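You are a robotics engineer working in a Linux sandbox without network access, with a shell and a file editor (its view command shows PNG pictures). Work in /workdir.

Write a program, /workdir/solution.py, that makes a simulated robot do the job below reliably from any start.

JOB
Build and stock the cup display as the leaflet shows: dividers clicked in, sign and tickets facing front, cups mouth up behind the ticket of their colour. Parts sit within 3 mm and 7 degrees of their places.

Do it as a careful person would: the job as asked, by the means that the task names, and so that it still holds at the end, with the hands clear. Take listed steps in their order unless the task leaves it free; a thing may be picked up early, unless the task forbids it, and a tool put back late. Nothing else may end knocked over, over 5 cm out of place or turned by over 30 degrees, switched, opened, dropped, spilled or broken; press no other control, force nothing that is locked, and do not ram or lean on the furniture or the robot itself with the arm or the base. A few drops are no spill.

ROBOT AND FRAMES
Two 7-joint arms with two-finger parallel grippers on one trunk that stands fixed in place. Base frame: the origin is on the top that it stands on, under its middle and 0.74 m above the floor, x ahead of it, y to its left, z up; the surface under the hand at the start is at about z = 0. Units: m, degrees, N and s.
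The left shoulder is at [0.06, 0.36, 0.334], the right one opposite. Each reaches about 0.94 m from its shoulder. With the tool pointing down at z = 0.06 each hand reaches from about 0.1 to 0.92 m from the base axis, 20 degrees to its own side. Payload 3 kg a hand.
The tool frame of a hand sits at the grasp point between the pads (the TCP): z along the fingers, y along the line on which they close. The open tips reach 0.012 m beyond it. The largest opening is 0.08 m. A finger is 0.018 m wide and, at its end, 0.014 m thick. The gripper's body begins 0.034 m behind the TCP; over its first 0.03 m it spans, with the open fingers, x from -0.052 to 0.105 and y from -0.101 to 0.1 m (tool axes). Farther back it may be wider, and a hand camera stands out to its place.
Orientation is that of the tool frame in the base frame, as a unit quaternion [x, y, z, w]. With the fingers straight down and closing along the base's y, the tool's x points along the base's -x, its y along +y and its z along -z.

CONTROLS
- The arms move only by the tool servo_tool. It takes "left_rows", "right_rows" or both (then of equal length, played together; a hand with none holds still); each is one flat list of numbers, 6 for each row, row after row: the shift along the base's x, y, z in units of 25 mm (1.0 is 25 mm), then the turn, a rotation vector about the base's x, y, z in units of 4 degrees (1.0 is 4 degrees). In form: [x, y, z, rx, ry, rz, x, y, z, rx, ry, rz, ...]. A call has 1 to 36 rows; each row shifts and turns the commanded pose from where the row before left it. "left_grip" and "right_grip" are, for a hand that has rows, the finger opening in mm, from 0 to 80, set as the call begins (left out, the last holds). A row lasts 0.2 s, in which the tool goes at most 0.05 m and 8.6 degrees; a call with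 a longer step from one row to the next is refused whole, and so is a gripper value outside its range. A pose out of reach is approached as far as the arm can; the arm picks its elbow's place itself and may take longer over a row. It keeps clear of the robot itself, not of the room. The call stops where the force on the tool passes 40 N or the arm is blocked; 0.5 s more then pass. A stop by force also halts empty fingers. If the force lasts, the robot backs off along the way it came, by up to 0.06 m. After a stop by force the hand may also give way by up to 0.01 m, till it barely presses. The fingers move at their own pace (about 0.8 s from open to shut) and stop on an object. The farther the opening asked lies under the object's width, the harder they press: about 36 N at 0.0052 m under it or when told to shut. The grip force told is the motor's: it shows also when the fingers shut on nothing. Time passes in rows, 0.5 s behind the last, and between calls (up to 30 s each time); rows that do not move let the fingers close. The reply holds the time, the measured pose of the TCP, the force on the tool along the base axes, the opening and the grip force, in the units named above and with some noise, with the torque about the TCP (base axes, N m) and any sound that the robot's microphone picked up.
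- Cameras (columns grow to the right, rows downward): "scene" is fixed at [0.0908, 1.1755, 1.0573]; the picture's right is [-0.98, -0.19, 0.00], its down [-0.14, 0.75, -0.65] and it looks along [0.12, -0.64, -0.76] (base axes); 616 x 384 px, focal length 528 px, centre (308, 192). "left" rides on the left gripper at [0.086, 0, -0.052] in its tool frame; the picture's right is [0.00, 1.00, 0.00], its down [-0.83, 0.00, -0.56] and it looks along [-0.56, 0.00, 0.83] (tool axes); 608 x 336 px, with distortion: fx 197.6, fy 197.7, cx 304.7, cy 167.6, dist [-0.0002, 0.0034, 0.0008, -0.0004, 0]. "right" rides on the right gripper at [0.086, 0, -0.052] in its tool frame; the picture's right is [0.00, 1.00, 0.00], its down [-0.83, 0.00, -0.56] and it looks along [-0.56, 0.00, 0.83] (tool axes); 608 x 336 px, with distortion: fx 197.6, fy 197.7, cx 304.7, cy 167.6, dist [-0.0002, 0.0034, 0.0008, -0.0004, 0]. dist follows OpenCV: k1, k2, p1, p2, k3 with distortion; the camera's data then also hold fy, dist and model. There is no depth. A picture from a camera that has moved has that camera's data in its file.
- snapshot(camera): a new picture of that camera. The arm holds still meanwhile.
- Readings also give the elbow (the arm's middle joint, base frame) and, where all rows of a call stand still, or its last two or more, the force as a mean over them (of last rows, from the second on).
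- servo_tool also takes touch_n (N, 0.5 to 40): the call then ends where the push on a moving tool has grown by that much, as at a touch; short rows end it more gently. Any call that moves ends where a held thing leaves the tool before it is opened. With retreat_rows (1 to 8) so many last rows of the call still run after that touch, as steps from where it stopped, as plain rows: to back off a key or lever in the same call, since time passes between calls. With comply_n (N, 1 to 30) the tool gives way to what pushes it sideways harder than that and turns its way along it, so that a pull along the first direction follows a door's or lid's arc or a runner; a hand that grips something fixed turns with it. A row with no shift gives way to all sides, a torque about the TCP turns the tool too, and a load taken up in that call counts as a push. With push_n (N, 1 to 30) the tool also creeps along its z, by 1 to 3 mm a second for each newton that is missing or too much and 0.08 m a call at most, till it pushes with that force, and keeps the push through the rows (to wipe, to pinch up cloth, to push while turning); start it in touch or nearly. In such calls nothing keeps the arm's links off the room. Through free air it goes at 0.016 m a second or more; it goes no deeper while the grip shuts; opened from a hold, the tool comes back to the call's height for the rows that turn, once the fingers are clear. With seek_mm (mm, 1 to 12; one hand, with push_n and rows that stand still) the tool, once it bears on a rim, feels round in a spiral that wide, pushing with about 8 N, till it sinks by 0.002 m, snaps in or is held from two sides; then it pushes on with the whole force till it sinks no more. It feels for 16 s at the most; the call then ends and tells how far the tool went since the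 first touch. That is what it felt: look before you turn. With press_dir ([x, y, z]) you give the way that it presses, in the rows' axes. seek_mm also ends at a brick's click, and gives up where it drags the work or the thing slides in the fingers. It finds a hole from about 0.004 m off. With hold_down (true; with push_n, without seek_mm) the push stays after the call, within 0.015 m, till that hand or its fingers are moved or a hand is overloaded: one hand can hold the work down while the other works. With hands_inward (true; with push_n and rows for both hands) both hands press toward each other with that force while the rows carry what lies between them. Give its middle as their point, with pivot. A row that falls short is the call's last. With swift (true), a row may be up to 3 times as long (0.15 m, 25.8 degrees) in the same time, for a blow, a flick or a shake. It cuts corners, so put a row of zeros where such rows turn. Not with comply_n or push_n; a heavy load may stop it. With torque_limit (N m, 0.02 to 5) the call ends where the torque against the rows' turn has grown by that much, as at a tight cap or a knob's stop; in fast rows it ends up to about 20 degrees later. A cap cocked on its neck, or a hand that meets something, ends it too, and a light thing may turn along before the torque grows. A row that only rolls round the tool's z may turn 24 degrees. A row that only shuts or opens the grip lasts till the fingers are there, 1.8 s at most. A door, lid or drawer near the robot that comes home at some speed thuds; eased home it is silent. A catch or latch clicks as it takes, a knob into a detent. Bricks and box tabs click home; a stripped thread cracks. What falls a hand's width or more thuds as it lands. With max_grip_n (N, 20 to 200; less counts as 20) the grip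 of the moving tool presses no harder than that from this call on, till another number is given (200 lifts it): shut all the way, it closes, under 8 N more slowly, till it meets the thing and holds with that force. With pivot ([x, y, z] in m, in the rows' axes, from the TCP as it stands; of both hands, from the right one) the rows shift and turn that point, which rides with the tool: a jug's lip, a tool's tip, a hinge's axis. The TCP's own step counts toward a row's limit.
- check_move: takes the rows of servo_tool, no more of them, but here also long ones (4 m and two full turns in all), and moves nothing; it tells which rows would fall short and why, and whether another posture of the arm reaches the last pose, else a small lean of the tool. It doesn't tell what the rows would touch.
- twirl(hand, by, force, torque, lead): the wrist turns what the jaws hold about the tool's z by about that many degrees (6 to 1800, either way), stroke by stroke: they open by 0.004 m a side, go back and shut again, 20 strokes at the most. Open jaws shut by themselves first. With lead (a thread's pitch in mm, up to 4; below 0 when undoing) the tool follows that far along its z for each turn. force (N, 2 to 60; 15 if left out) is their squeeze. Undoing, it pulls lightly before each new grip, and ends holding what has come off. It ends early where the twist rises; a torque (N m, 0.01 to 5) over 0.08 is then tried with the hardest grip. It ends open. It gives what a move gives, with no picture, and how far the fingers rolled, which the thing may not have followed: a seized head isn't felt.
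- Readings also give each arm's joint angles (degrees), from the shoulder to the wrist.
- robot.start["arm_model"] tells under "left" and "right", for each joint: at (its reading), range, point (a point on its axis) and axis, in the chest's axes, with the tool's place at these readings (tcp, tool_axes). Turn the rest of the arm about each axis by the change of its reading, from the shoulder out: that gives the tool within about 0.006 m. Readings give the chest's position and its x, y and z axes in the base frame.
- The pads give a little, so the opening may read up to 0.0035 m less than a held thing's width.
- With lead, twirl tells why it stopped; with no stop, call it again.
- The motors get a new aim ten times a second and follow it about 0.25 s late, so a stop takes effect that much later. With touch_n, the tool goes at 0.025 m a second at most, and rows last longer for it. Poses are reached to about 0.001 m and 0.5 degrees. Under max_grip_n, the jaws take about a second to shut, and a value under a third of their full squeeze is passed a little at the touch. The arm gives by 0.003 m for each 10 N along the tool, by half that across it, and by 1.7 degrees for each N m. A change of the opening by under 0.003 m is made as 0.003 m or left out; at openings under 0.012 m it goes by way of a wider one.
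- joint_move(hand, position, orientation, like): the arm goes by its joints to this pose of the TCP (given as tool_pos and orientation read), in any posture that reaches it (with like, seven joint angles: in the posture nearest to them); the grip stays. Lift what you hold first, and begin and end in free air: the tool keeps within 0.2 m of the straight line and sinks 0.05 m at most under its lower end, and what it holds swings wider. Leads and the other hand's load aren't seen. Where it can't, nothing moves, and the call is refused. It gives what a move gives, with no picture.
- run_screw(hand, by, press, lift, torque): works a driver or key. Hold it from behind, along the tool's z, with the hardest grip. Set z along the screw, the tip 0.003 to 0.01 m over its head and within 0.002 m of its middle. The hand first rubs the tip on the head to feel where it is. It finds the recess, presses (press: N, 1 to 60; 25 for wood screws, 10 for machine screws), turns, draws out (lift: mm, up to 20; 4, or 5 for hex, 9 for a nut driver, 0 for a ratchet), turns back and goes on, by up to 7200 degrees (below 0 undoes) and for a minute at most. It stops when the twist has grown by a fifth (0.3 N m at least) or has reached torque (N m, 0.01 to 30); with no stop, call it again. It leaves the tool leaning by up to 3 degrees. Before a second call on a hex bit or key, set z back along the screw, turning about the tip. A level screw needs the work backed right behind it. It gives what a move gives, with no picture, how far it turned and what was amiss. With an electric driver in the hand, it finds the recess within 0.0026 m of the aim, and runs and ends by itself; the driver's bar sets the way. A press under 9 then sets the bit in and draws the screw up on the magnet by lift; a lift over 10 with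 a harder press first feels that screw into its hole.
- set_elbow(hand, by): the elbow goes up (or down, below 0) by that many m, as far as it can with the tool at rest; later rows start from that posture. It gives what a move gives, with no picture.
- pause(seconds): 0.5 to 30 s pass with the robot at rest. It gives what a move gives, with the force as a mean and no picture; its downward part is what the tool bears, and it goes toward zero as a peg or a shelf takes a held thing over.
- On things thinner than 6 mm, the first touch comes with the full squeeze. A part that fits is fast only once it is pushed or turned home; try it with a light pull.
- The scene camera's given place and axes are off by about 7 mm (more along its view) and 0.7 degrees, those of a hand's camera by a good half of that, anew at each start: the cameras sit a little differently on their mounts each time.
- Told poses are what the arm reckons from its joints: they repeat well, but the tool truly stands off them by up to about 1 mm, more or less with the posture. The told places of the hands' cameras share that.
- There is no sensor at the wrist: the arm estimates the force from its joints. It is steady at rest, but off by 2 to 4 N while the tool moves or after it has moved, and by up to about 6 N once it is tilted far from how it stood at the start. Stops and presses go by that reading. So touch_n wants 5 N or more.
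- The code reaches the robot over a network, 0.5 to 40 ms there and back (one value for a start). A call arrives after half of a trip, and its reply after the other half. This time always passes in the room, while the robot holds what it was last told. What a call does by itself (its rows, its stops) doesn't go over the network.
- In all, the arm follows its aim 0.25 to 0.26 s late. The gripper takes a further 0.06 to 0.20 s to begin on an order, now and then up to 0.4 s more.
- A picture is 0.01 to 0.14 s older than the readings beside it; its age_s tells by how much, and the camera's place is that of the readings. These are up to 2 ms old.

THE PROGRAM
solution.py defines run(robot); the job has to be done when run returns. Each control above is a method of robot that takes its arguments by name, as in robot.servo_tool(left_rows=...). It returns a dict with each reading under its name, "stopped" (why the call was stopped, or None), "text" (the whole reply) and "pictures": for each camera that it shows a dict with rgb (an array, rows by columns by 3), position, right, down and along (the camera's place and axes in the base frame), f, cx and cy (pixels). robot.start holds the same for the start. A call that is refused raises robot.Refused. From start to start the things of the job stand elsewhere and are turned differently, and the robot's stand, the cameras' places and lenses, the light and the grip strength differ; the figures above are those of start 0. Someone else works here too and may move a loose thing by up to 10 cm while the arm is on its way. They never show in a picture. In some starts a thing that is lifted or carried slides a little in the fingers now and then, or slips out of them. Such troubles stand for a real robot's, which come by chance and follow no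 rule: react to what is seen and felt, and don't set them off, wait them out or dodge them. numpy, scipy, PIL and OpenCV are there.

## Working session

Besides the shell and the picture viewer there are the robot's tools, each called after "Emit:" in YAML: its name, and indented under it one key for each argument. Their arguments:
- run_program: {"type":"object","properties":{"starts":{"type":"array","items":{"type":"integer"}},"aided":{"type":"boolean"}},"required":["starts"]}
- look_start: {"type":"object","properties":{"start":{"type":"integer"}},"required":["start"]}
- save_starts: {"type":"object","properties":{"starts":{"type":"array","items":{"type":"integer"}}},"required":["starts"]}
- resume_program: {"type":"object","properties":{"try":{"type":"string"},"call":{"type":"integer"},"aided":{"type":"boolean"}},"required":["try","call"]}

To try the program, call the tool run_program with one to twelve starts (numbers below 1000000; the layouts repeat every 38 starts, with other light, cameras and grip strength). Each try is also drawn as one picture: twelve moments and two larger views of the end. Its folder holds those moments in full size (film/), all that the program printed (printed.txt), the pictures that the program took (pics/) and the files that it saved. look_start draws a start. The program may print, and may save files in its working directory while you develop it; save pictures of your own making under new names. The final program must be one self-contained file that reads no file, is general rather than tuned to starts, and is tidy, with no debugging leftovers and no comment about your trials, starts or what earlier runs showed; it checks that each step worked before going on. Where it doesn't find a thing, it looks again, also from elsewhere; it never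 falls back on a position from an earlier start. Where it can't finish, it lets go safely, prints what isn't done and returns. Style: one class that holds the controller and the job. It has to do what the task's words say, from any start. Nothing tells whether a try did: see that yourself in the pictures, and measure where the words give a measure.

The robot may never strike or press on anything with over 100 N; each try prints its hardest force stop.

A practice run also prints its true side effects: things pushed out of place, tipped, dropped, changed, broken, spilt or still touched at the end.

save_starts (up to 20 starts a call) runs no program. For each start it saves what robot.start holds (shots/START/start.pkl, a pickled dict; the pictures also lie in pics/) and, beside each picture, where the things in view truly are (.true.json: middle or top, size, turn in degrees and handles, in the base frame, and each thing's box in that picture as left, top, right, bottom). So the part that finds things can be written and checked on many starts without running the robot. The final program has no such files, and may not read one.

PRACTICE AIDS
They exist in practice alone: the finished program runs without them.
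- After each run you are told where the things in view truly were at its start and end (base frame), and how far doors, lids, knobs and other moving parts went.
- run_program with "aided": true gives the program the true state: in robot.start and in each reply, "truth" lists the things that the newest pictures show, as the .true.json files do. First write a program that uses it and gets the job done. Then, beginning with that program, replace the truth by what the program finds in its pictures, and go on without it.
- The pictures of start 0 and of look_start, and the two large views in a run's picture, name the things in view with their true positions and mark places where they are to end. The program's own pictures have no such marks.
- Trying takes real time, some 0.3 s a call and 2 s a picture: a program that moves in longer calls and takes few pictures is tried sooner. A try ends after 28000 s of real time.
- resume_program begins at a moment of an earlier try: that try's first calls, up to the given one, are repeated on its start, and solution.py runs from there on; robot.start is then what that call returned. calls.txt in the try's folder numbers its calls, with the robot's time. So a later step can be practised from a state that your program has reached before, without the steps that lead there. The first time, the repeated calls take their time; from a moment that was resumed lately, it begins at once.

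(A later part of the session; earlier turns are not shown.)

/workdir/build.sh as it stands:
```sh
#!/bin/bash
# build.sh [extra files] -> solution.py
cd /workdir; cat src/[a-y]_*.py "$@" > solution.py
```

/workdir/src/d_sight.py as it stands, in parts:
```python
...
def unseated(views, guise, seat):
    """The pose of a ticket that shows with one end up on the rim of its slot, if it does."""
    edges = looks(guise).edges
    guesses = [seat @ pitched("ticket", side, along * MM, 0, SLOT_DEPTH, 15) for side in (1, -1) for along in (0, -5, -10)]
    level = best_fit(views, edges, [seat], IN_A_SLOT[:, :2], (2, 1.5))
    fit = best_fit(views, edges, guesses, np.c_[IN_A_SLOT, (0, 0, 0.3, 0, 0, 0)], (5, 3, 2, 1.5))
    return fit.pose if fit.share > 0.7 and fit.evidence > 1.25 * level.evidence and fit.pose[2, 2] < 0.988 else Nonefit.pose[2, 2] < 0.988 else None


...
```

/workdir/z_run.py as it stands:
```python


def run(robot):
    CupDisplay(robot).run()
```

```bash
cd /workdir && sed -i 's/else Nonefit.pose\[2, 2\] < 0.988 else None/else None/' src/d_sight.py && ./build.sh dev.py; python tk7.py; python tk5.py | tail -9 | head -6
```

```text
['ticket'] [300.5 130.1] -0.9721519656277459 [('ticket', 'green', array([200.8,  52.5,  28.9]))]
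ticket green [200.8  52.5] r w52 lean0 at[0,0,17] op54 to [201.3  61.8] side-1 c2.2
[]
[ 0.57  0.86  1.57 17.65  1.   -0.2  -8.4   5.7 ] [ 0.17  0.94  5.59 18.65  1.   -0.5  -9.3   4.9 ]
[ 0.64  0.86  1.38 17.34  1.    0.   -8.1   5.6 ] [ 0.17  0.94  5.59 18.65  1.   -0.4  -9.4   4.7 ]
[ 0.3   0.71  2.27 16.98  1.    0.6  -7.5   6.  ] [ 0.13  0.93  7.2  18.7   1.   -0.3  -9.5   4.6 ]
[ 0.5   0.91  1.87 16.66  1.    0.5   0.2   7.3 ] [ 0.16  0.85  5.49 18.78  1.   -0.8  -9.    5.2 ]
159 flagged 0.0 level share [0.66 0.79 0.86]
[ 0.56  0.69  1.23 18.51  0.  ] (np.float64(-0.5), np.float64(-2.6), np.float64(4.8), 'runs/062_start120', '688_left', 'yellow', 'review_cups')
[ 0.67  0.71  1.13 18.94  0.  ] (np.float64(0.4), np.float64(2.9), np.float64(5.0), 'runs/062_start128', '634_left', 'green', 'review_cups')
[0.77 0.77 1.1  8.07 0.  ] (np.float64(0.7), np.float64(-2.1), np.float64(5.2), 'runs/062_start125', '652_left', 'green', 'review_cups')
[ 0.65  0.69  1.06 19.63  0.  ] (np.float64(-1.1), np.float64(2.8), np.float64(5.0), 'runs/064_start139', '1461_left', 'yellow', 'review_cups')
[0.7  0.67 1.05 8.2  0.  ] (np.float64(-0.4), np.float64(-0.0), np.float64(5.9), 'runs/064_start132', '659_left', 'red', 'review_cups')
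```

```bash
cd /workdir && ./build.sh z_run.py && python -c "import solution" && cp -r src tmp/src_072 && cp solution.py tmp/final_072.py
```

```text
(no output)
```

Emit:
run_program:
  starts: [212,213,214,215,216,217,218,219,220,221,222,223]

```text
start 212: the program ran to its end; ended at 1000 s after 657 calls; force stops 0; side effects: none; picture: runs/072_start212/film.png
truly, at the start (base frame, m): front stop middle [0.168, 0.112, 0.03], turned -75.0 degrees; red price ticket middle [0.139, 0.034, 0.023], turned -75.0 degrees; small red cup middle [0.343, 0.056, 0.03], turned -93.0 degrees; small red cup middle [0.554, 0.093, 0.03], turned -172.0 degrees; front stop middle [0.185, 0.046, 0.03], turned -75.0 degrees; yellow price ticket middle [0.157, -0.032, 0.023], turned -75.0 degrees; small yellow cup middle [0.403, -0.027, 0.03], turned -8.0 degrees; small yellow cup middle [0.455, 0.171, 0.03], turned -89.0 degrees; front stop middle [0.203, -0.019, 0.03], turned -75.0 degrees; green price ticket middle [0.121, 0.099, 0.023], turned -75.0 degrees; small green cup middle [0.357, 0.145, 0.03], turned -41.0 degrees; small green cup middle [0.448, 0.057, 0.03], turned -4.0 degrees; header sign middle [0.438, 0.634, 0.08], turned -80.0 degrees; lane divider middle [0.284, 0.497, 0.023], turned -82.0 degrees; lane divider middle [0.287, 0.555, 0.023], turned -87.0 degrees; lane divider middle [0.278, 0.676, 0.023], turned -103.0 degrees
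truly, at the end (base frame, m): front stop middle [0.226, 0.259, 0.031], turned -90.0 degrees; red price ticket middle [0.204, 0.399, 0.024], turned -90.0 degrees; small red cup middle [0.267, 0.401, 0.036], turned 147.0 degrees; small red cup middle [0.337, 0.4, 0.036], turned -80.0 degrees; front stop middle [0.226, 0.329, 0.031], turned -90.0 degrees; yellow price ticket middle [0.204, 0.33, 0.024], turned -90.0 degrees; small yellow cup middle [0.267, 0.33, 0.036], turned -118.0 degrees; small yellow cup middle [0.337, 0.329, 0.036], turned 120.0 degrees; front stop middle [0.226, 0.4, 0.031], turned -90.0 degrees; green price ticket middle [0.204, 0.259, 0.024], turned -90.0 degrees; small green cup middle [0.267, 0.26, 0.036], turned -162.0 degrees; small green cup middle [0.337, 0.261, 0.036], turned -125.0 degrees; header sign middle [0.382, 0.33, 0.081], turned -90.0 degrees; lane divider middle [0.302, 0.435, 0.029], turned -90.0 degrees; lane divider middle [0.302, 0.295, 0.029], turned -90.0 degrees; lane divider middle [0.302, 0.365, 0.029], turned -90.0 degrees
The display is built and stocked.

start 213: the program ran to its end; ended at 255 s after 181 calls; force stops 0; side effects: cups divider on the floor; cups divider on the floor; picture: runs/072_start213/film.png
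truly, at the start (base frame, m): front stop middle [0.159, 0.141, 0.03], turned -66.0 degrees; red price ticket middle [0.143, 0.059, 0.023], turned -66.0 degrees; small red cup middle [0.338, 0.062, 0.03], turned -91.0 degrees; small red cup middle [0.455, -0.035, 0.03], turned -113.0 degrees; front stop middle [0.186, 0.079, 0.03], turned -66.0 degrees; yellow price ticket middle [0.17, -0.003, 0.023], turned -66.0 degrees; small yellow cup middle [0.316, -0.033, 0.03], turned -69.0 degrees; small yellow cup middle [0.496, 0.254, 0.03], turned -92.0 degrees; front stop middle [0.214, 0.017, 0.03], turned -66.0 degrees; green price ticket middle [0.115, 0.121, 0.023], turned -66.0 degrees; small green cup middle [0.35, 0.148, 0.03], turned -40.0 degrees; small green cup middle [0.459, 0.16, 0.03], turned 75.0 degrees; header sign middle [0.47, 0.508, 0.08], turned -89.0 degrees; lane divider middle [0.201, 0.497, 0.023], turned -84.0 degrees; lane divider middle [0.324, 0.557, 0.023], turned -96.0 degrees; lane divider middle [0.324, 0.606, 0.023], turned -100.0 degrees
truly, at the end (base frame, m): front stop middle [0.159, 0.141, 0.03], turned -66.0 degrees; red price ticket middle [0.143, 0.059, 0.023], turned -66.0 degrees; small red cup middle [0.338, 0.062, 0.03], turned -91.0 degrees; small red cup middle [0.455, -0.035, 0.03], turned -113.0 degrees; front stop middle [0.186, 0.079, 0.03], turned -66.0 degrees; yellow price ticket middle [0.17, -0.003, 0.023], turned -66.0 degrees; small yellow cup middle [0.316, -0.033, 0.03], turned -69.0 degrees; small yellow cup middle [0.496, 0.254, 0.03], turned -92.0 degrees; front stop middle [0.214, 0.017, 0.03], turned -66.0 degrees; green price ticket middle [0.115, 0.121, 0.023], turned -66.0 degrees; small green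 cup middle [0.35, 0.148, 0.03], turned -40.0 degrees; small green cup middle [0.459, 0.16, 0.03], turned 75.0 degrees; header sign middle [0.47, 0.508, 0.08], turned -89.0 degrees; lane divider middle [0.004, 0.848, 0.023], turned -64.0 degrees; lane divider middle [0.134, 1.059, -0.736], turned -131.0 degrees; lane divider middle [0.196, 1.482, -0.736], turned 63.0 degrees
Setback: the divider jams in its slot.
Setback: the part met something above its place.
Setback: the part met something above its place.
Setback: the part met something above its place.
Setback: the part met something above its place.
Setback: the part met something above its place.
Setback: the part met something above its place.
Setback: the part met something above its place.
Stopping: the part met something above its place.
Not done: divider, divider, divider, divider, stop, stop, stop, red ticket, yellow ticket, green ticket, red cup, yellow cup, green cup, red cup, yellow cup, green cup, sign.

start 214: the program ran to its end; ended at 1950 s after 1415 calls; force stops 1, the hardest at 40 N; side effects: none; picture: runs/072_start214/film.png
truly, at the start (base frame, m): front stop middle [0.162, 0.13, 0.03], turned -84.0 degrees; red price ticket middle [0.122, 0.058, 0.023], turned -84.0 degrees; small red cup middle [0.35, 0.06, 0.03], turned -90.0 degrees; small red cup middle [0.537, -0.01, 0.03], turned -122.0 degrees; front stop middle [0.169, 0.063, 0.03], turned -84.0 degrees; yellow price ticket middle [0.129, -0.01, 0.023], turned -84.0 degrees; small yellow cup middle [0.316, -0.07, 0.03], turned -63.0 degrees; small yellow cup middle [0.466, 0.206, 0.03], turned -116.0 degrees; front stop middle [0.176, -0.005, 0.03], turned -84.0 degrees; green price ticket middle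 [0.115, 0.125, 0.023], turned -84.0 degrees; small green cup middle [0.35, 0.148, 0.03], turned -40.0 degrees; small green cup middle [0.434, 0.048, 0.03], turned -66.0 degrees; header sign middle [0.443, 0.627, 0.08], turned -75.0 degrees; lane divider middle [0.287, 0.511, 0.023], turned -73.0 degrees; lane divider middle [0.267, 0.564, 0.023], turned -85.0 degrees; lane divider middle [0.288, 0.609, 0.023], turned -87.0 degrees
truly, at the end (base frame, m): front stop middle [0.227, 0.263, 0.031], turned -90.0 degrees; red price ticket middle [0.205, 0.403, 0.024], turned -90.0 degrees; small red cup middle [0.265, 0.4, 0.036], turned 46.0 degrees; small red cup middle [0.338, 0.402, 0.036], turned -152.0 degrees; front stop middle [0.227, 0.333, 0.031], turned -90.0 degrees; yellow price ticket middle [0.205, 0.333, 0.024], turned -90.0 degrees; small yellow cup middle [0.339, 0.333, 0.036], turned -126.0 degrees; small yellow cup middle [0.269, 0.333, 0.036], turned 125.0 degrees; front stop middle [0.227, 0.403, 0.032], turned 82.0 degrees; green price ticket middle [0.205, 0.263, 0.024], turned -90.0 degrees; small green cup middle [0.268, 0.261, 0.036], turned 166.0 degrees; small green cup middle [0.338, 0.262, 0.036], turned 168.0 degrees; header sign middle [0.382, 0.332, 0.081], turned -90.0 degrees; lane divider middle [0.303, 0.368, 0.029], turned -91.0 degrees; lane divider middle [0.304, 0.438, 0.029], turned -90.0 degrees; lane divider middle [0.302, 0.228, 0.029], turned -91.0 degrees
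Setback: a stop slipped out of the right hand.
Setback: no way to bring a stop to its place.
Setback: no way to bring a stop to its place.
Setback: the right hand missed a cup.
Setback: the left hand missed a cup.
Setback: the left hand missed a cup.
Setback: the right hand missed a cup.
Setback: no way to bring a cup to its place.
Setback: no way to bring a cup to its place.
Setback: no way to bring a cup to its place.
Setback: no way to bring a cup to its place.
Setback: no way to bring a cup to its place.
Setback: no way to bring a cup to its place.
Setback: no way to bring a cup to its place.
Setback: no way to bring a cup to its place.
Not done: yellow cup, yellow cup.

start 215: the program ran to its end; ended at 1136 s after 728 calls; force stops 1, the hardest at 45 N; side effects: none; picture: runs/072_start215/film.png
truly, at the start (base frame, m): front stop middle [0.203, 0.227, 0.03], turned -94.0 degrees; red price ticket middle [0.149, 0.163, 0.023], turned -94.0 degrees; small red cup middle [0.334, 0.16, 0.03], turned -84.0 degrees; small red cup middle [0.45, 0.055, 0.03], turned -113.0 degrees; front stop middle [0.197, 0.159, 0.03], turned -94.0 degrees; yellow price ticket middle [0.144, 0.095, 0.023], turned -94.0 degrees; small yellow cup middle [0.346, 0.082, 0.03], turned -86.0 degrees; small yellow cup middle [0.483, 0.275, 0.03], turned -98.0 degrees; front stop middle [0.192, 0.092, 0.03], turned -94.0 degrees; green price ticket middle [0.155, 0.231, 0.023], turned -94.0 degrees; small green cup middle [0.35, 0.248, 0.03], turned -40.0 degrees; small green cup middle [0.477, 0.181, 0.03], turned -71.0 degrees; header sign middle [0.414, 0.741, 0.08], turned -87.0 degrees; lane divider middle [0.219, 0.616, 0.023], turned -82.0 degrees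; lane divider middle [0.3, 0.661, 0.023], turned -90.0 degrees; lane divider middle [0.253, 0.696, 0.023], turned -88.0 degrees
truly, at the end (base frame, m): front stop middle [0.226, 0.36, 0.031], turned -90.0 degrees; red price ticket middle [0.204, 0.5, 0.024], turned -90.0 degrees; small red cup middle [0.337, 0.5, 0.036], turned -22.0 degrees; small red cup middle [0.267, 0.499, 0.036], turned 41.0 degrees; front stop middle [0.226, 0.5, 0.031], turned -90.0 degrees; yellow price ticket middle [0.204, 0.43, 0.024], turned -90.0 degrees; small yellow cup middle [0.267, 0.432, 0.036], turned 122.0 degrees; small yellow cup middle [0.336, 0.43, 0.036], turned -9.0 degrees; front stop middle [0.226, 0.43, 0.031], turned -90.0 degrees; green price ticket middle [0.204, 0.36, 0.024], turned -90.0 degrees; small green cup middle [0.267, 0.361, 0.036], turned -160.0 degrees; small green cup middle [0.337, 0.36, 0.036], turned 167.0 degrees; header sign middle [0.381, 0.431, 0.081], turned -90.0 degrees; lane divider middle [0.302, 0.395, 0.029], turned -90.0 degrees; lane divider middle [0.302, 0.465, 0.029], turned -90.0 degrees; lane divider middle [0.302, 0.325, 0.029], turned -90.0 degrees
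Setback: a divider did not click in.
The display is built and stocked.

start 216: the program ran to its end; ended at 945 s after 598 calls; force stops 0; side effects: none; picture: runs/072_start216/film.png
truly, at the start (base frame, m): front stop middle [0.153, 0.146, 0.03], turned -73.0 degrees; red price ticket middle [0.127, 0.067, 0.023], turned -73.0 degrees; small red cup middle [0.35, 0.06, 0.03], turned -90.0 degrees; small red cup middle [0.551, 0.031, 0.03], turned -138.0 degrees; front stop middle [0.173, 0.081, 0.03], turned -73.0 degrees; yellow price ticket middle [0.146, 0.002, 0.023], turned -73.0 degrees; small yellow cup middle [0.308, -0.07, 0.03], turned -26.0 degrees; small yellow cup middle [0.463, 0.152, 0.03], turned -97.0 degrees; front stop middle [0.192, 0.016, 0.03], turned -73.0 degrees; green price ticket middle [0.107, 0.132, 0.023], turned -73.0 degrees; small green cup middle [0.35, 0.148, 0.03], turned -40.0 degrees; small green cup middle [0.434, 0.032, 0.03], turned -74.0 degrees; header sign middle [0.461, 0.483, 0.08], turned -90.0 degrees; lane divider middle [0.282, 0.507, 0.023], turned -83.0 degrees; lane divider middle [0.241, 0.57, 0.023], turned -90.0 degrees; lane divider middle [0.229, 0.613, 0.023], turned -95.0 degrees
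truly, at the end (base frame, m): front stop middle [0.226, 0.33, 0.031], turned -90.0 degrees; red price ticket middle [0.204, 0.4, 0.024], turned -90.0 degrees; small red cup middle [0.267, 0.4, 0.036], turned 149.0 degrees; small red cup middle [0.339, 0.401, 0.036], turned 101.0 degrees; front stop middle [0.226, 0.26, 0.031], turned -90.0 degrees; yellow price ticket middle [0.204, 0.33, 0.024], turned -90.0 degrees; small yellow cup middle [0.267, 0.33, 0.036], turned -145.0 degrees; small yellow cup middle [0.337, 0.331, 0.036], turned 142.0 degrees; front stop middle [0.226, 0.4, 0.031], turned -90.0 degrees; green price ticket middle [0.204, 0.26, 0.024], turned -90.0 degrees; small green cup middle [0.338, 0.261, 0.036], turned -160.0 degrees; small green cup middle [0.267, 0.26, 0.036], turned 166.0 degrees; header sign middle [0.381, 0.33, 0.081], turned -90.0 degrees; lane divider middle [0.302, 0.435, 0.029], turned -90.0 degrees; lane divider middle [0.302, 0.295, 0.029], turned -90.0 degrees; lane divider middle [0.302, 0.365, 0.029], turned -90.0 degrees
The display is built and stocked.

start 217: the program ran to its end; ended at 1055 s after 719 calls; force stops 0; side effects: none; picture: runs/072_start217/film.png
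truly, at the start (base frame, m): front stop middle [0.265, -0.287, 0.03], turned -102.0 degrees; red price ticket middle [0.203, -0.344, 0.023], turned -102.0 degrees; small red cup middle [0.35, -0.34, 0.03], turned -90.0 degrees; small red cup middle [0.514, -0.437, 0.03], turned -99.0 degrees; front stop middle [0.25, -0.354, 0.03], turned -102.0 degrees; yellow price ticket middle [0.189, -0.41, 0.023], turned -102.0 degrees; small yellow cup middle [0.353, -0.475, 0.03], turned -51.0 degrees; small yellow cup middle [0.442, -0.252, 0.03], turned -90.0 degrees; front stop middle [0.236, -0.42, 0.03], turned -102.0 degrees; green price ticket middle [0.218, -0.277, 0.023], turned -102.0 degrees; small green cup middle [0.35, -0.252, 0.03], turned -40.0 degrees; small green cup middle [0.442, -0.34, 0.03], turned -65.0 degrees; header sign middle [0.396, 0.222, 0.08], turned -90.0 degrees; lane divider middle [0.286, 0.121, 0.023], turned -94.0 degrees; lane divider middle [0.286, 0.204, 0.023], turned -90.0 degrees; lantern post middle [0.441, -0.578, 0.079], turned 90.0 degrees
truly, at the end (base frame, m): front stop middle [0.226, 0.0, 0.031], turned -90.0 degrees; red price ticket middle [0.204, 0.0, 0.024], turned -90.0 degrees; small red cup middle [0.267, -0.001, 0.036], turned 150.0 degrees; small red cup middle [0.337, 0.0, 0.036], turned 111.0 degrees; front stop middle [0.226, -0.14, 0.031], turned -90.0 degrees; yellow price ticket middle [0.204, -0.07, 0.024], turned -90.0 degrees; small yellow cup middle [0.337, -0.07, 0.036], turned -80.0 degrees; small yellow cup middle [0.267, -0.07, 0.036], turned 150.0 degrees; front stop middle [0.226, -0.069, 0.031], turned -90.0 degrees; green price ticket middle [0.204, -0.14, 0.024], turned -90.0 degrees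; small green cup middle [0.266, -0.14, 0.036], turned -161.0 degrees; small green cup middle [0.337, -0.14, 0.036], turned -156.0 degrees; header sign middle [0.381, -0.07, 0.081], turned -90.0 degrees; lane divider middle [0.302, -0.035, 0.029], turned -90.0 degrees; lane divider middle [0.302, -0.175, 0.029], turned -90.0 degrees; lane divider middle [0.302, -0.105, 0.029], turned -90.0 degrees
Setback: the right hand missed a divider.
The display is built and stocked.

start 218: the program ran to its end; ended at 3411 s after 2551 calls; force stops 0; side effects: none; picture: runs/072_start218/film.png
truly, at the start (base frame, m): front stop middle [0.244, -0.308, 0.03], turned -94.0 degrees; red price ticket middle [0.192, -0.372, 0.023], turned -94.0 degrees; small red cup middle [0.35, -0.34, 0.03], turned -90.0 degrees; small red cup middle [0.521, -0.431, 0.03], turned -78.0 degrees; front stop middle [0.239, -0.375, 0.03], turned -94.0 degrees; yellow price ticket middle [0.187, -0.44, 0.023], turned -94.0 degrees; small yellow cup middle [0.365, -0.472, 0.03], turned -70.0 degrees; small yellow cup middle [0.458, -0.249, 0.03], turned -91.0 degrees; front stop middle [0.235, -0.443, 0.03], turned -94.0 degrees; green price ticket middle [0.196, -0.305, 0.023], turned -94.0 degrees; small green cup middle [0.35, -0.252, 0.03], turned -40.0 degrees; small green cup middle [0.517, -0.34, 0.03], turned -59.0 degrees; header sign middle [0.425, 0.208, 0.08], turned -86.0 degrees; lane divider middle [0.21, 0.098, 0.023], turned -98.0 degrees; lane divider middle [0.296, 0.15, 0.023], turned -93.0 degrees; lane divider middle [0.178, 0.204, 0.023], turned -89.0 degrees
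truly, at the end (base frame, m): yellow price ticket middle [0.203, -0.058, 0.024], turned -93.0 degrees; green price ticket middle [0.2, -0.128, 0.024], turned -93.0 degrees; small green cup middle [0.328, -0.133, 0.036], turned -136.0 degrees; header sign middle [0.279, -0.049, 0.068], turned -86.0 degrees; lane divider middle [0.303, -0.029, 0.029], turned -93.0 degrees; lane divider middle [0.295, -0.169, 0.029], turned -93.0 degrees; lane divider middle [0.307, 0.041, 0.029], turned -93.0 degrees; lane divider middle [0.299, -0.099, 0.029], turned -93.0 degrees
Setback: the stop jams in its slot.
Setback: no free way for the right arm.
Setback: a sign slipped out of the right hand.
Setback: the sign did not find its slot.
Setback: the sign did not find its slot.
Setback: the sign jams in its slot.
Setback: no way to bring a sign to its place.
Setback: no way to bring a sign to its place.
Setback: no way to bring a sign to its place.
Setback: no way to bring a cup to its place.
Setback: no way to bring a cup to its place.
Setback: no way to bring a cup to its place.
Setback: no way to bring a cup to its place.
Setback: no way to bring a cup to its place.
Setback: no way to bring a cup to its place.
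Setback: no way to bring a cup to its place.
Setback: no way to bring a cup to its place.
Not done: red cup, yellow cup, green cup, red cup, yellow cup, green cup, sign.

start 219: the program ran to its end; ended at 975 s after 684 calls; force stops 0; side effects: none; picture: runs/072_start219/film.png
truly, at the start (base frame, m): front stop middle [0.223, -0.267, 0.03], turned -77.0 degrees; red price ticket middle [0.191, -0.344, 0.023], turned -77.0 degrees; small red cup middle [0.35, -0.34, 0.03], turned -90.0 degrees; small red cup middle [0.428, -0.461, 0.03], turned -43.0 degrees; front stop middle [0.238, -0.333, 0.03], turned -77.0 degrees; yellow price ticket middle [0.206, -0.41, 0.023], turned -77.0 degrees; small yellow cup middle [0.332, -0.43, 0.03], turned -107.0 degrees; small yellow cup middle [0.447, -0.185, 0.03], turned -91.0 degrees; front stop middle [0.253, -0.399, 0.03], turned -77.0 degrees; green price ticket middle [0.176, -0.277, 0.023], turned -77.0 degrees; small green cup middle [0.35, -0.252, 0.03], turned -40.0 degrees; small green cup middle [0.514, -0.339, 0.03], turned -64.0 degrees; header sign middle [0.441, 0.198, 0.08], turned -101.0 degrees; lane divider middle [0.182, 0.113, 0.023], turned -84.0 degrees; lane divider middle [0.288, 0.162, 0.023], turned -89.0 degrees; lane divider middle [0.233, 0.205, 0.023], turned -94.0 degrees
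truly, at the end (base frame, m): front stop middle [0.226, 0.0, 0.031], turned -90.0 degrees; red price ticket middle [0.204, 0.0, 0.024], turned -90.0 degrees; small red cup middle [0.337, 0.0, 0.036], turned 180.0 degrees; small red cup middle [0.267, 0.0, 0.036], turned -43.0 degrees; front stop middle [0.226, -0.14, 0.031], turned -90.0 degrees; yellow price ticket middle [0.204, -0.07, 0.024], turned -90.0 degrees; small yellow cup middle [0.337, -0.069, 0.036], turned 165.0 degrees; small yellow cup middle [0.267, -0.07, 0.036], turned 149.0 degrees; front stop middle [0.226, -0.07, 0.031], turned -90.0 degrees; green price ticket middle [0.204, -0.14, 0.024], turned -90.0 degrees; small green cup middle [0.337, -0.14, 0.036], turned -130.0 degrees; small green cup middle [0.267, -0.139, 0.036], turned 174.0 degrees; header sign middle [0.381, -0.069, 0.081], turned -90.0 degrees; lane divider middle [0.302, -0.035, 0.029], turned -90.0 degrees; lane divider middle [0.302, -0.175, 0.029], turned -90.0 degrees; lane divider middle [0.302, 0.035, 0.029], turned -90.0 degrees
Setback: the left hand missed a ticket.
The display is built and stocked.

start 220: the program ran to its end; ended at 963 s after 607 calls; force stops 0; side effects: none; picture: runs/072_start220/film.png
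truly, at the start (base frame, m): front stop middle [0.218, 0.119, 0.03], turned -79.0 degrees; red price ticket middle [0.184, 0.043, 0.023], turned -79.0 degrees; small red cup middle [0.346, 0.061, 0.03], turned -90.0 degrees; small red cup middle [0.569, 0.028, 0.03], turned -145.0 degrees; front stop middle [0.231, 0.052, 0.03], turned -79.0 degrees; yellow price ticket middle [0.197, -0.024, 0.023], turned -79.0 degrees; small yellow cup middle [0.364, -0.037, 0.03], turned -85.0 degrees; small yellow cup middle [0.467, 0.173, 0.03], turned -117.0 degrees; front stop middle [0.244, -0.014, 0.03], turned -79.0 degrees; green price ticket middle [0.171, 0.11, 0.023], turned -79.0 degrees; small green cup middle [0.35, 0.148, 0.03], turned -40.0 degrees; small green cup middle [0.47, 0.028, 0.03], turned -62.0 degrees; header sign middle [0.454, 0.509, 0.08], turned -90.0 degrees; lane divider middle [0.303, 0.511, 0.023], turned -83.0 degrees; lane divider middle [0.267, 0.596, 0.023], turned -105.0 degrees; lane divider middle [0.196, 0.659, 0.023], turned -95.0 degrees
truly, at the end (base frame, m): front stop middle [0.226, 0.259, 0.031], turned -90.0 degrees; red price ticket middle [0.204, 0.399, 0.024], turned -90.0 degrees; small red cup middle [0.267, 0.399, 0.036], turned 149.0 degrees; small red cup middle [0.337, 0.4, 0.036], turned -22.0 degrees; front stop middle [0.226, 0.399, 0.031], turned -90.0 degrees; yellow price ticket middle [0.204, 0.329, 0.024], turned -90.0 degrees; small yellow cup middle [0.337, 0.33, 0.036], turned 155.0 degrees; small yellow cup middle [0.266, 0.33, 0.036], turned 123.0 degrees; front stop middle [0.226, 0.329, 0.031], turned -90.0 degrees; green price ticket middle [0.204, 0.259, 0.024], turned -90.0 degrees; small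 green cup middle [0.267, 0.261, 0.036], turned -161.0 degrees; small green cup middle [0.337, 0.26, 0.036], turned 178.0 degrees; header sign middle [0.381, 0.329, 0.081], turned -90.0 degrees; lane divider middle [0.302, 0.225, 0.029], turned -90.0 degrees; lane divider middle [0.302, 0.435, 0.029], turned -90.0 degrees; lane divider middle [0.302, 0.295, 0.029], turned -90.0 degrees
The display is built and stocked.

start 221: the program ran to its end; ended at 949 s after 626 calls; force stops 0; side effects: none; picture: runs/072_start221/film.png
truly, at the start (base frame, m): front stop middle [0.155, 0.127, 0.03], turned -71.0 degrees; red price ticket middle [0.132, 0.048, 0.023], turned -71.0 degrees; small red cup middle [0.35, 0.06, 0.03], turned -90.0 degrees; small red cup middle [0.555, 0.017, 0.03], turned -122.0 degrees; front stop middle [0.177, 0.063, 0.03], turned -71.0 degrees; yellow price ticket middle [0.154, -0.017, 0.023], turned -71.0 degrees; small yellow cup middle [0.419, -0.044, 0.03], turned 156.0 degrees; small yellow cup middle [0.454, 0.236, 0.03], turned -80.0 degrees; front stop middle [0.199, -0.001, 0.03], turned -71.0 degrees; green price ticket middle [0.11, 0.112, 0.023], turned -71.0 degrees; small green cup middle [0.35, 0.148, 0.03], turned -40.0 degrees; small green cup middle [0.463, 0.063, 0.03], turned -77.0 degrees; header sign middle [0.403, 0.651, 0.08], turned -87.0 degrees; lane divider middle [0.22, 0.51, 0.023], turned -93.0 degrees; lane divider middle [0.26, 0.564, 0.023], turned -80.0 degrees; lane divider middle [0.266, 0.608, 0.023], turned -94.0 degrees
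truly, at the end (base frame, m): front stop middle [0.225, 0.26, 0.031], turned -90.0 degrees; red price ticket middle [0.204, 0.4, 0.024], turned -90.0 degrees; small red cup middle [0.267, 0.4, 0.036], turned 151.0 degrees; small red cup middle [0.337, 0.4, 0.036], turned -153.0 degrees; front stop middle [0.226, 0.33, 0.031], turned -90.0 degrees; yellow price ticket middle [0.204, 0.33, 0.024], turned -90.0 degrees; small yellow cup middle [0.267, 0.33, 0.036], turned 38.0 degrees; small yellow cup middle [0.337, 0.33, 0.036], turned 160.0 degrees; front stop middle [0.226, 0.4, 0.031], turned -90.0 degrees; green price ticket middle [0.203, 0.26, 0.024], turned -90.0 degrees; small green cup middle [0.268, 0.261, 0.036], turned -162.0 degrees; small green cup middle [0.337, 0.26, 0.036], turned 163.0 degrees; header sign middle [0.381, 0.329, 0.081], turned -90.0 degrees; lane divider middle [0.302, 0.365, 0.029], turned -90.0 degrees; lane divider middle [0.302, 0.295, 0.029], turned -90.0 degrees; lane divider middle [0.302, 0.435, 0.029], turned -90.0 degrees
The display is built and stocked.

start 222: the program ran to its end; ended at 1159 s after 777 calls; force stops 0; side effects: none; picture: runs/072_start222/film.png
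truly, at the start (base frame, m): front stop middle [0.156, 0.069, 0.03], turned -89.0 degrees; red price ticket middle [0.109, 0.0, 0.023], turned -89.0 degrees; small red cup middle [0.311, -0.041, 0.03], turned -83.0 degrees; front stop middle [0.157, 0.001, 0.03], turned -89.0 degrees; yellow price ticket middle [0.111, -0.068, 0.023], turned -89.0 degrees; small yellow cup middle [0.466, 0.091, 0.03], turned -81.0 degrees; front stop middle [0.159, -0.067, 0.03], turned -89.0 degrees; green price ticket middle [0.108, 0.068, 0.023], turned -89.0 degrees; small green cup middle [0.35, 0.048, 0.03], turned -40.0 degrees; small green cup middle [0.444, -0.006, 0.03], turned -69.0 degrees; header sign middle [0.455, 0.491, 0.08], turned -97.0 degrees; lane divider middle [0.252, 0.406, 0.023], turned -84.0 degrees; lane divider middle [0.216, 0.449, 0.023], turned -97.0 degrees; lane divider middle [0.294, 0.516, 0.004], turned 84.0 degrees; lane divider middle [0.24, 0.572, 0.023], turned -91.0 degrees; cup display leaflet middle [0.648, 0.187, 0.133], turned -98.0 degrees
truly, at the end (base frame, m): front stop middle [0.227, 0.23, 0.031], turned -90.0 degrees; red price ticket middle [0.204, 0.3, 0.024], turned -90.0 degrees; small red cup middle [0.267, 0.3, 0.036], turned 159.0 degrees; small red cup middle [0.337, 0.3, 0.036], turned 94.0 degrees; front stop middle [0.226, 0.3, 0.031], turned -90.0 degrees; yellow price ticket middle [0.204, 0.23, 0.024], turned -90.0 degrees; small yellow cup middle [0.267, 0.23, 0.036], turned -174.0 degrees; small yellow cup middle [0.336, 0.229, 0.036], turned 160.0 degrees; front stop middle [0.226, 0.16, 0.031], turned -90.0 degrees; green price ticket middle [0.204, 0.16, 0.024], turned -90.0 degrees; small green cup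 middle [0.266, 0.161, 0.036], turned -162.0 degrees; small green cup middle [0.337, 0.16, 0.036], turned -159.0 degrees; header sign middle [0.381, 0.23, 0.081], turned -90.0 degrees; lane divider middle [0.302, 0.265, 0.029], turned -90.0 degrees; lane divider middle [0.302, 0.195, 0.029], turned -90.0 degrees; lane divider middle [0.302, 0.335, 0.029], turned -90.0 degrees
Setback: the divider did not find its slot.
Setback: a cup slipped out of the left hand.
The display is built and stocked.

start 223: the program ran to its end; ended at 1043 s after 705 calls; force stops 0; side effects: none; picture: runs/072_start223/film.png
truly, at the start (base frame, m): front stop middle [0.205, -0.173, 0.03], turned -76.0 degrees; red price ticket middle [0.175, -0.251, 0.023], turned -76.0 degrees; small red cup middle [0.35, -0.24, 0.03], turned -90.0 degrees; small red cup middle [0.491, -0.354, 0.03], turned -102.0 degrees; front stop middle [0.221, -0.24, 0.03], turned -76.0 degrees; yellow price ticket middle [0.191, -0.317, 0.023], turned -76.0 degrees; small yellow cup middle [0.342, -0.329, 0.03], turned -75.0 degrees; small yellow cup middle [0.473, -0.088, 0.03], turned -115.0 degrees; front stop middle [0.237, -0.306, 0.03], turned -76.0 degrees; green price ticket middle [0.159, -0.185, 0.023], turned -76.0 degrees; small green cup middle [0.35, -0.152, 0.03], turned -40.0 degrees; small green cup middle [0.495, -0.255, 0.03], turned -52.0 degrees; header sign middle [0.406, 0.295, 0.08], turned -91.0 degrees; lane divider middle [0.209, 0.191, 0.023], turned -75.0 degrees; lane divider middle [0.284, 0.253, 0.023], turned -98.0 degrees; lane divider middle [0.26, 0.301, 0.023], turned -88.0 degrees
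truly, at the end (base frame, m): front stop middle [0.226, 0.1, 0.031], turned -90.0 degrees; red price ticket middle [0.204, 0.101, 0.024], turned -91.0 degrees; small red cup middle [0.266, 0.1, 0.036], turned -90.0 degrees; small red cup middle [0.337, 0.1, 0.036], turned 167.0 degrees; front stop middle [0.226, 0.03, 0.031], turned -90.0 degrees; yellow price ticket middle [0.203, 0.03, 0.024], turned -90.0 degrees; small yellow cup middle [0.337, 0.031, 0.036], turned 165.0 degrees; small yellow cup middle [0.267, 0.029, 0.036], turned 126.0 degrees; front stop middle [0.225, -0.04, 0.031], turned -90.0 degrees; green price ticket middle [0.203, -0.04, 0.024], turned -90.0 degrees; small green cup middle [0.267, -0.039, 0.036], turned -161.0 degrees; small green cup middle [0.337, -0.041, 0.036], turned -171.0 degrees; header sign middle [0.381, 0.03, 0.081], turned -90.0 degrees; lane divider middle [0.301, -0.005, 0.029], turned -90.0 degrees; lane divider middle [0.301, -0.075, 0.029], turned -90.0 degrees; lane divider middle [0.302, 0.065, 0.029], turned -90.0 degrees
The display is built and stocked.
```

```bash
cd /workdir && cmp solution.py tmp/final_072.py && echo same && wc -l solution.py && ls runs | tail -14
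```

```text
same
2075 solution.py
071_start205
071_start209
072_start212
072_start213
072_start214
072_start215
072_start216
072_start217
072_start218
072_start219
072_start220
072_start221
072_start222
072_start223
```

View /workdir/runs/072_start213/film.png

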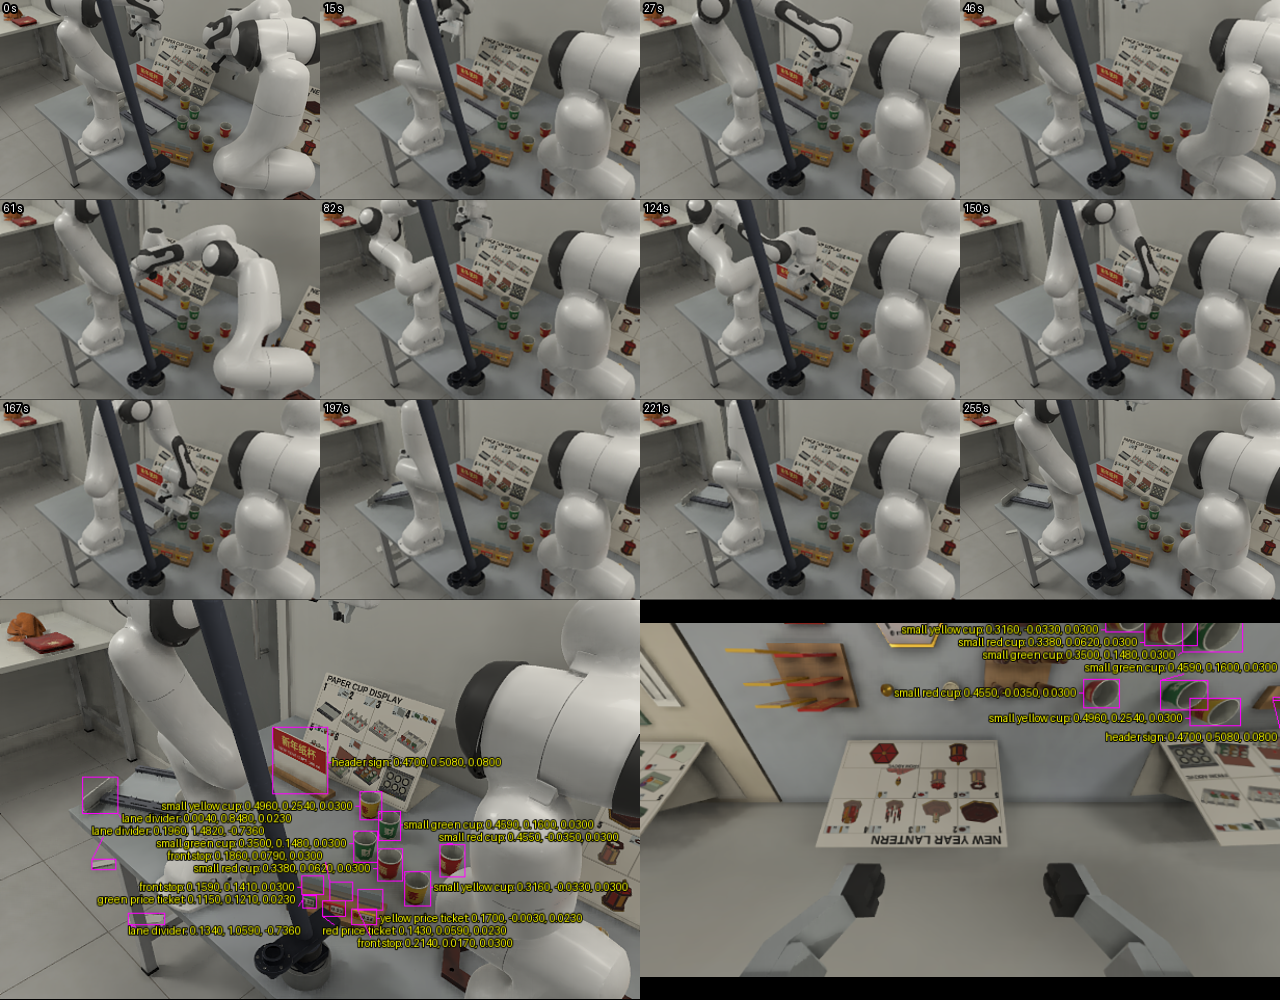

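```bash
cd /workdir && for s in 213 214 218; do echo "== $s"; cat runs/072_start$s/printed.txt | head -60; tail -1 runs/072_start$s/calls.txt | cut -c1-120; done; for s in 212 215 216 217 219 220 221 222 223; do tail -1 runs/072_start$s/calls.txt | cut -c1-60; done; grep -n "def \|^class " solution.py | tail -120
```

```text
== 213
Setback: the divider jams in its slot.
Setback: the part met something above its place.
Setback: the part met something above its place.
Setback: the part met something above its place.
Setback: the part met something above its place.
Setback: the part met something above its place.
Setback: the part met something above its place.
Setback: the part met something above its place.
Stopping: the part met something above its place.
Not done: divider, divider, divider, divider, stop, stop, stop, red ticket, yellow ticket, green ticket, red cup, yellow cup, green cup, red cup, yellow cup, green cup, sign.
181 255.2 s joint_move
== 214
Setback: a stop slipped out of the right hand.
Setback: no way to bring a stop to its place.
Setback: no way to bring a stop to its place.
Setback: the right hand missed a cup.
Setback: the left hand missed a cup.
Setback: the left hand missed a cup.
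Setback: the right hand missed a cup.
Setback: no way to bring a cup to its place.
Setback: no way to bring a cup to its place.
Setback: no way to bring a cup to its place.
Setback: no way to bring a cup to its place.
Setback: no way to bring a cup to its place.
Setback: no way to bring a cup to its place.
Setback: no way to bring a cup to its place.
Setback: no way to bring a cup to its place.
Not done: yellow cup, yellow cup.
1401 1950.0 s joint_move
== 218
Setback: the stop jams in its slot.
Setback: no free way for the right arm.
Setback: a sign slipped out of the right hand.
Setback: the sign did not find its slot.
Setback: the sign did not find its slot.
Setback: the sign jams in its slot.
Setback: no way to bring a sign to its place.
Setback: no way to bring a sign to its place.
Setback: no way to bring a sign to its place.
Setback: no way to bring a cup to its place.
Setback: no way to bring a cup to its place.
Setback: no way to bring a cup to its place.
Setback: no way to bring a cup to its place.
Setback: no way to bring a cup to its place.
Setback: no way to bring a cup to its place.
Setback: no way to bring a cup to its place.
Setback: no way to bring a cup to its place.
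Not done: red cup, yellow cup, green cup, red cup, yellow cup, green cup, sign.
2546 3411.3 s joint_move
657 1000.1 s joint_move
715 1135.8 s joint_move
596 944.8 s joint_move
715 1055.2 s joint_move
679 975.0 s joint_move
604 963.3 s joint_move
620 949.2 s joint_move
776 1159.1 s joint_move
703 1043.2 s joint_move
721:def slopes(views, grid, height, tint):
734:def candidates(views, edges, low, high, yaws, count):
760:def match(view, edges, pose, reach, masked=True):
790:def misfit(found, pose):
801:def robust_step(rows, errors, weights, stiffness, start, noise):
810:def sliding(pose):
820:def freedom_of(guise, pose):
827:def fitted(views, edges, pose, freedom=None, reaches=(3, 2, 1.5), leeway=5 * MM):
841:def support(views, edges, pose):
852:def align_by_pads(views):
863:def calibrated(views, tray):
889:def best_fit(views, edges, guesses, freedom, reaches):
899:def guesses_near(guise, pose):
908:def measured(views, guise, pose, reaches=(3, 2, 1.5)):
913:def unseated(views, guise, seat):
922:def sightings(views, guise, low, high, count, ground=0.0, merit=None):
935:def fallen_sightings(views, name, spot, radius):
937:    def askew(guise, guesses):
953:def hues_at(views, points, normals):
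964:def colour_of(views, pose):
973:def label_out(views, pose):
977:    def whiteness(pose):
983:def nose_found(views, pose):
990:def columns_over(views, low, high):
1005:def looking_at(x, y, azimuth=0, lean=12, distance=0.38):
1009:class CupDisplay:
1012:    def __init__(self, robot):
1027:    def tool(self, hand):
1030:    def joints(self, hand):
1033:    def opening(self, hand):
1038:    def servo(self, hand, *poses, pace=0.03, rest=0, opening=None, **options):
1060:    def set_opening(self, hand, opening, **options):
1075:    def solids(self, without=()):
1081:    def on_tool(self, hand):
1086:    def slack(self, hand, joints, on_tool, solids, margin, other_joints=None):
1104:    def posture_for(self, hand, poses, on_tool, solids, margin, other_joints=None):
1127:    def route(self, hand, goal, direct=False):
1133:        def length(a, b):
1136:        def roomy(joints):
1140:        def advance(origin, target):
1149:        def grow(tree, target):
1159:        def straightened(way):
1188:    def short_route(self, hand, goal):
1196:    def joint_step(self, hand, start, goal):
1214:    def check_arrival(self, hand, pose):
1221:    def travel(self, hand, goal):
1227:    def park(self, hand):
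1231:    def go_to(self, hand, pose):
1245:    def look(self, hand):
1250:    def look_from(self, poses, hands=HANDS, enough=np.inf):
1261:    def look_over_bench(self, azimuth=0):
1266:    def look_round(self, x, y):
1271:    def look_closely(self, x, y):
1274:    def find_tray(self, views):
1276:        def align():
1294:    def survey(self):
1311:    def obstacles(self, views):
1325:    def missing(self):
1328:    def take_stock(self, views, low, high, upset=False):
1330:        def stays(item):
1359:    def unclaimed(self, pose, kinds):
1364:    def note(self, views, item):
1381:    def wanted(self, kind):
1386:    def inspect(self, kind, spot):
1396:    def search_fallen(self, kind, spot):
1406:    def move_tray(self, pose):
1412:    def follow_tray(self, views):
1419:    def true_up_tray(self, views):
1429:    def read_rack(self, views, pose):
1431:        def tickets(pose):
1447:    def look_again(self, hand, item):
1460:    def check_placed(self, hand, item):
1479:    def review(self, limit):
1498:    def approach(self, hand, item, stages, clearance):
1507:    def search_approach(self, hand, stages, solids, lift, clearance):
1523:    def way_to_take(self, hand, item, hold):
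1529:    def way_to_leave(self, hand, item, hold, place):
1548:    def plan_transfer(self, item, place, bound=np.inf):
1563:    def plan_meeting(self, giver, item, first, second, picked):
1584:    def plan_handover(self, item, place, bound=np.inf):
1601:    def resting_spots(self, item, rings=()):
1613:    def plan_regrasp(self, item, place, bound=np.inf):
1626:    def ways_to_take(self, item):
1632:    def move_stand(self, stand, pose):
1639:    def plan_drag(self, rack):
1660:    def plan_sweep(self, item):
1668:        def gaps(step):
1671:        def room(step):
1687:    def vacant(self, place, item):
1694:    def open_places(self, kind):
1697:    def plan_placing(self, kind, loose):
1718:    def plans(self, kind):
1729:    def grip(self, hand, item, hold):
1739:    def holds(self, hand):
1745:    def check_load(self, hand):
1753:    def rise(self, hand, height):
1758:    def reach_down(self, hand, tool, hold):
1773:    def take_hold(self, plan):
1787:    def pick(self, plan):
1792:    def drag(self, plan):
1802:    def sweep(self, plan):
1814:    def hand_over(self, plan):
1837:    def feel(self, hand, goal):
1852:    def enter_slot(self, hand, end, side):
1858:        def tool_at(along, across, sink, pitch=pitch, wag=0.0):
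1861:        def felt():
1904:    def insert(self, hand, end, side):
1914:    def click_in(self, hand, leave):
1928:    def set_down(self, hand, end):
1934:    def put(self, leave):
1945:    def let_go(self, leave):
1951:    def reseat_sign(self, plan):
1959:    def put_back(self, hand):
1969:    def carry_out(self, plan):
1987:    def free_hands(self):
1998:    def recover(self):
2016:    def do_step(self, kind):
2045:    def withdraw(self, hand):
2055:    def run(self):
2074:def run(robot):
```

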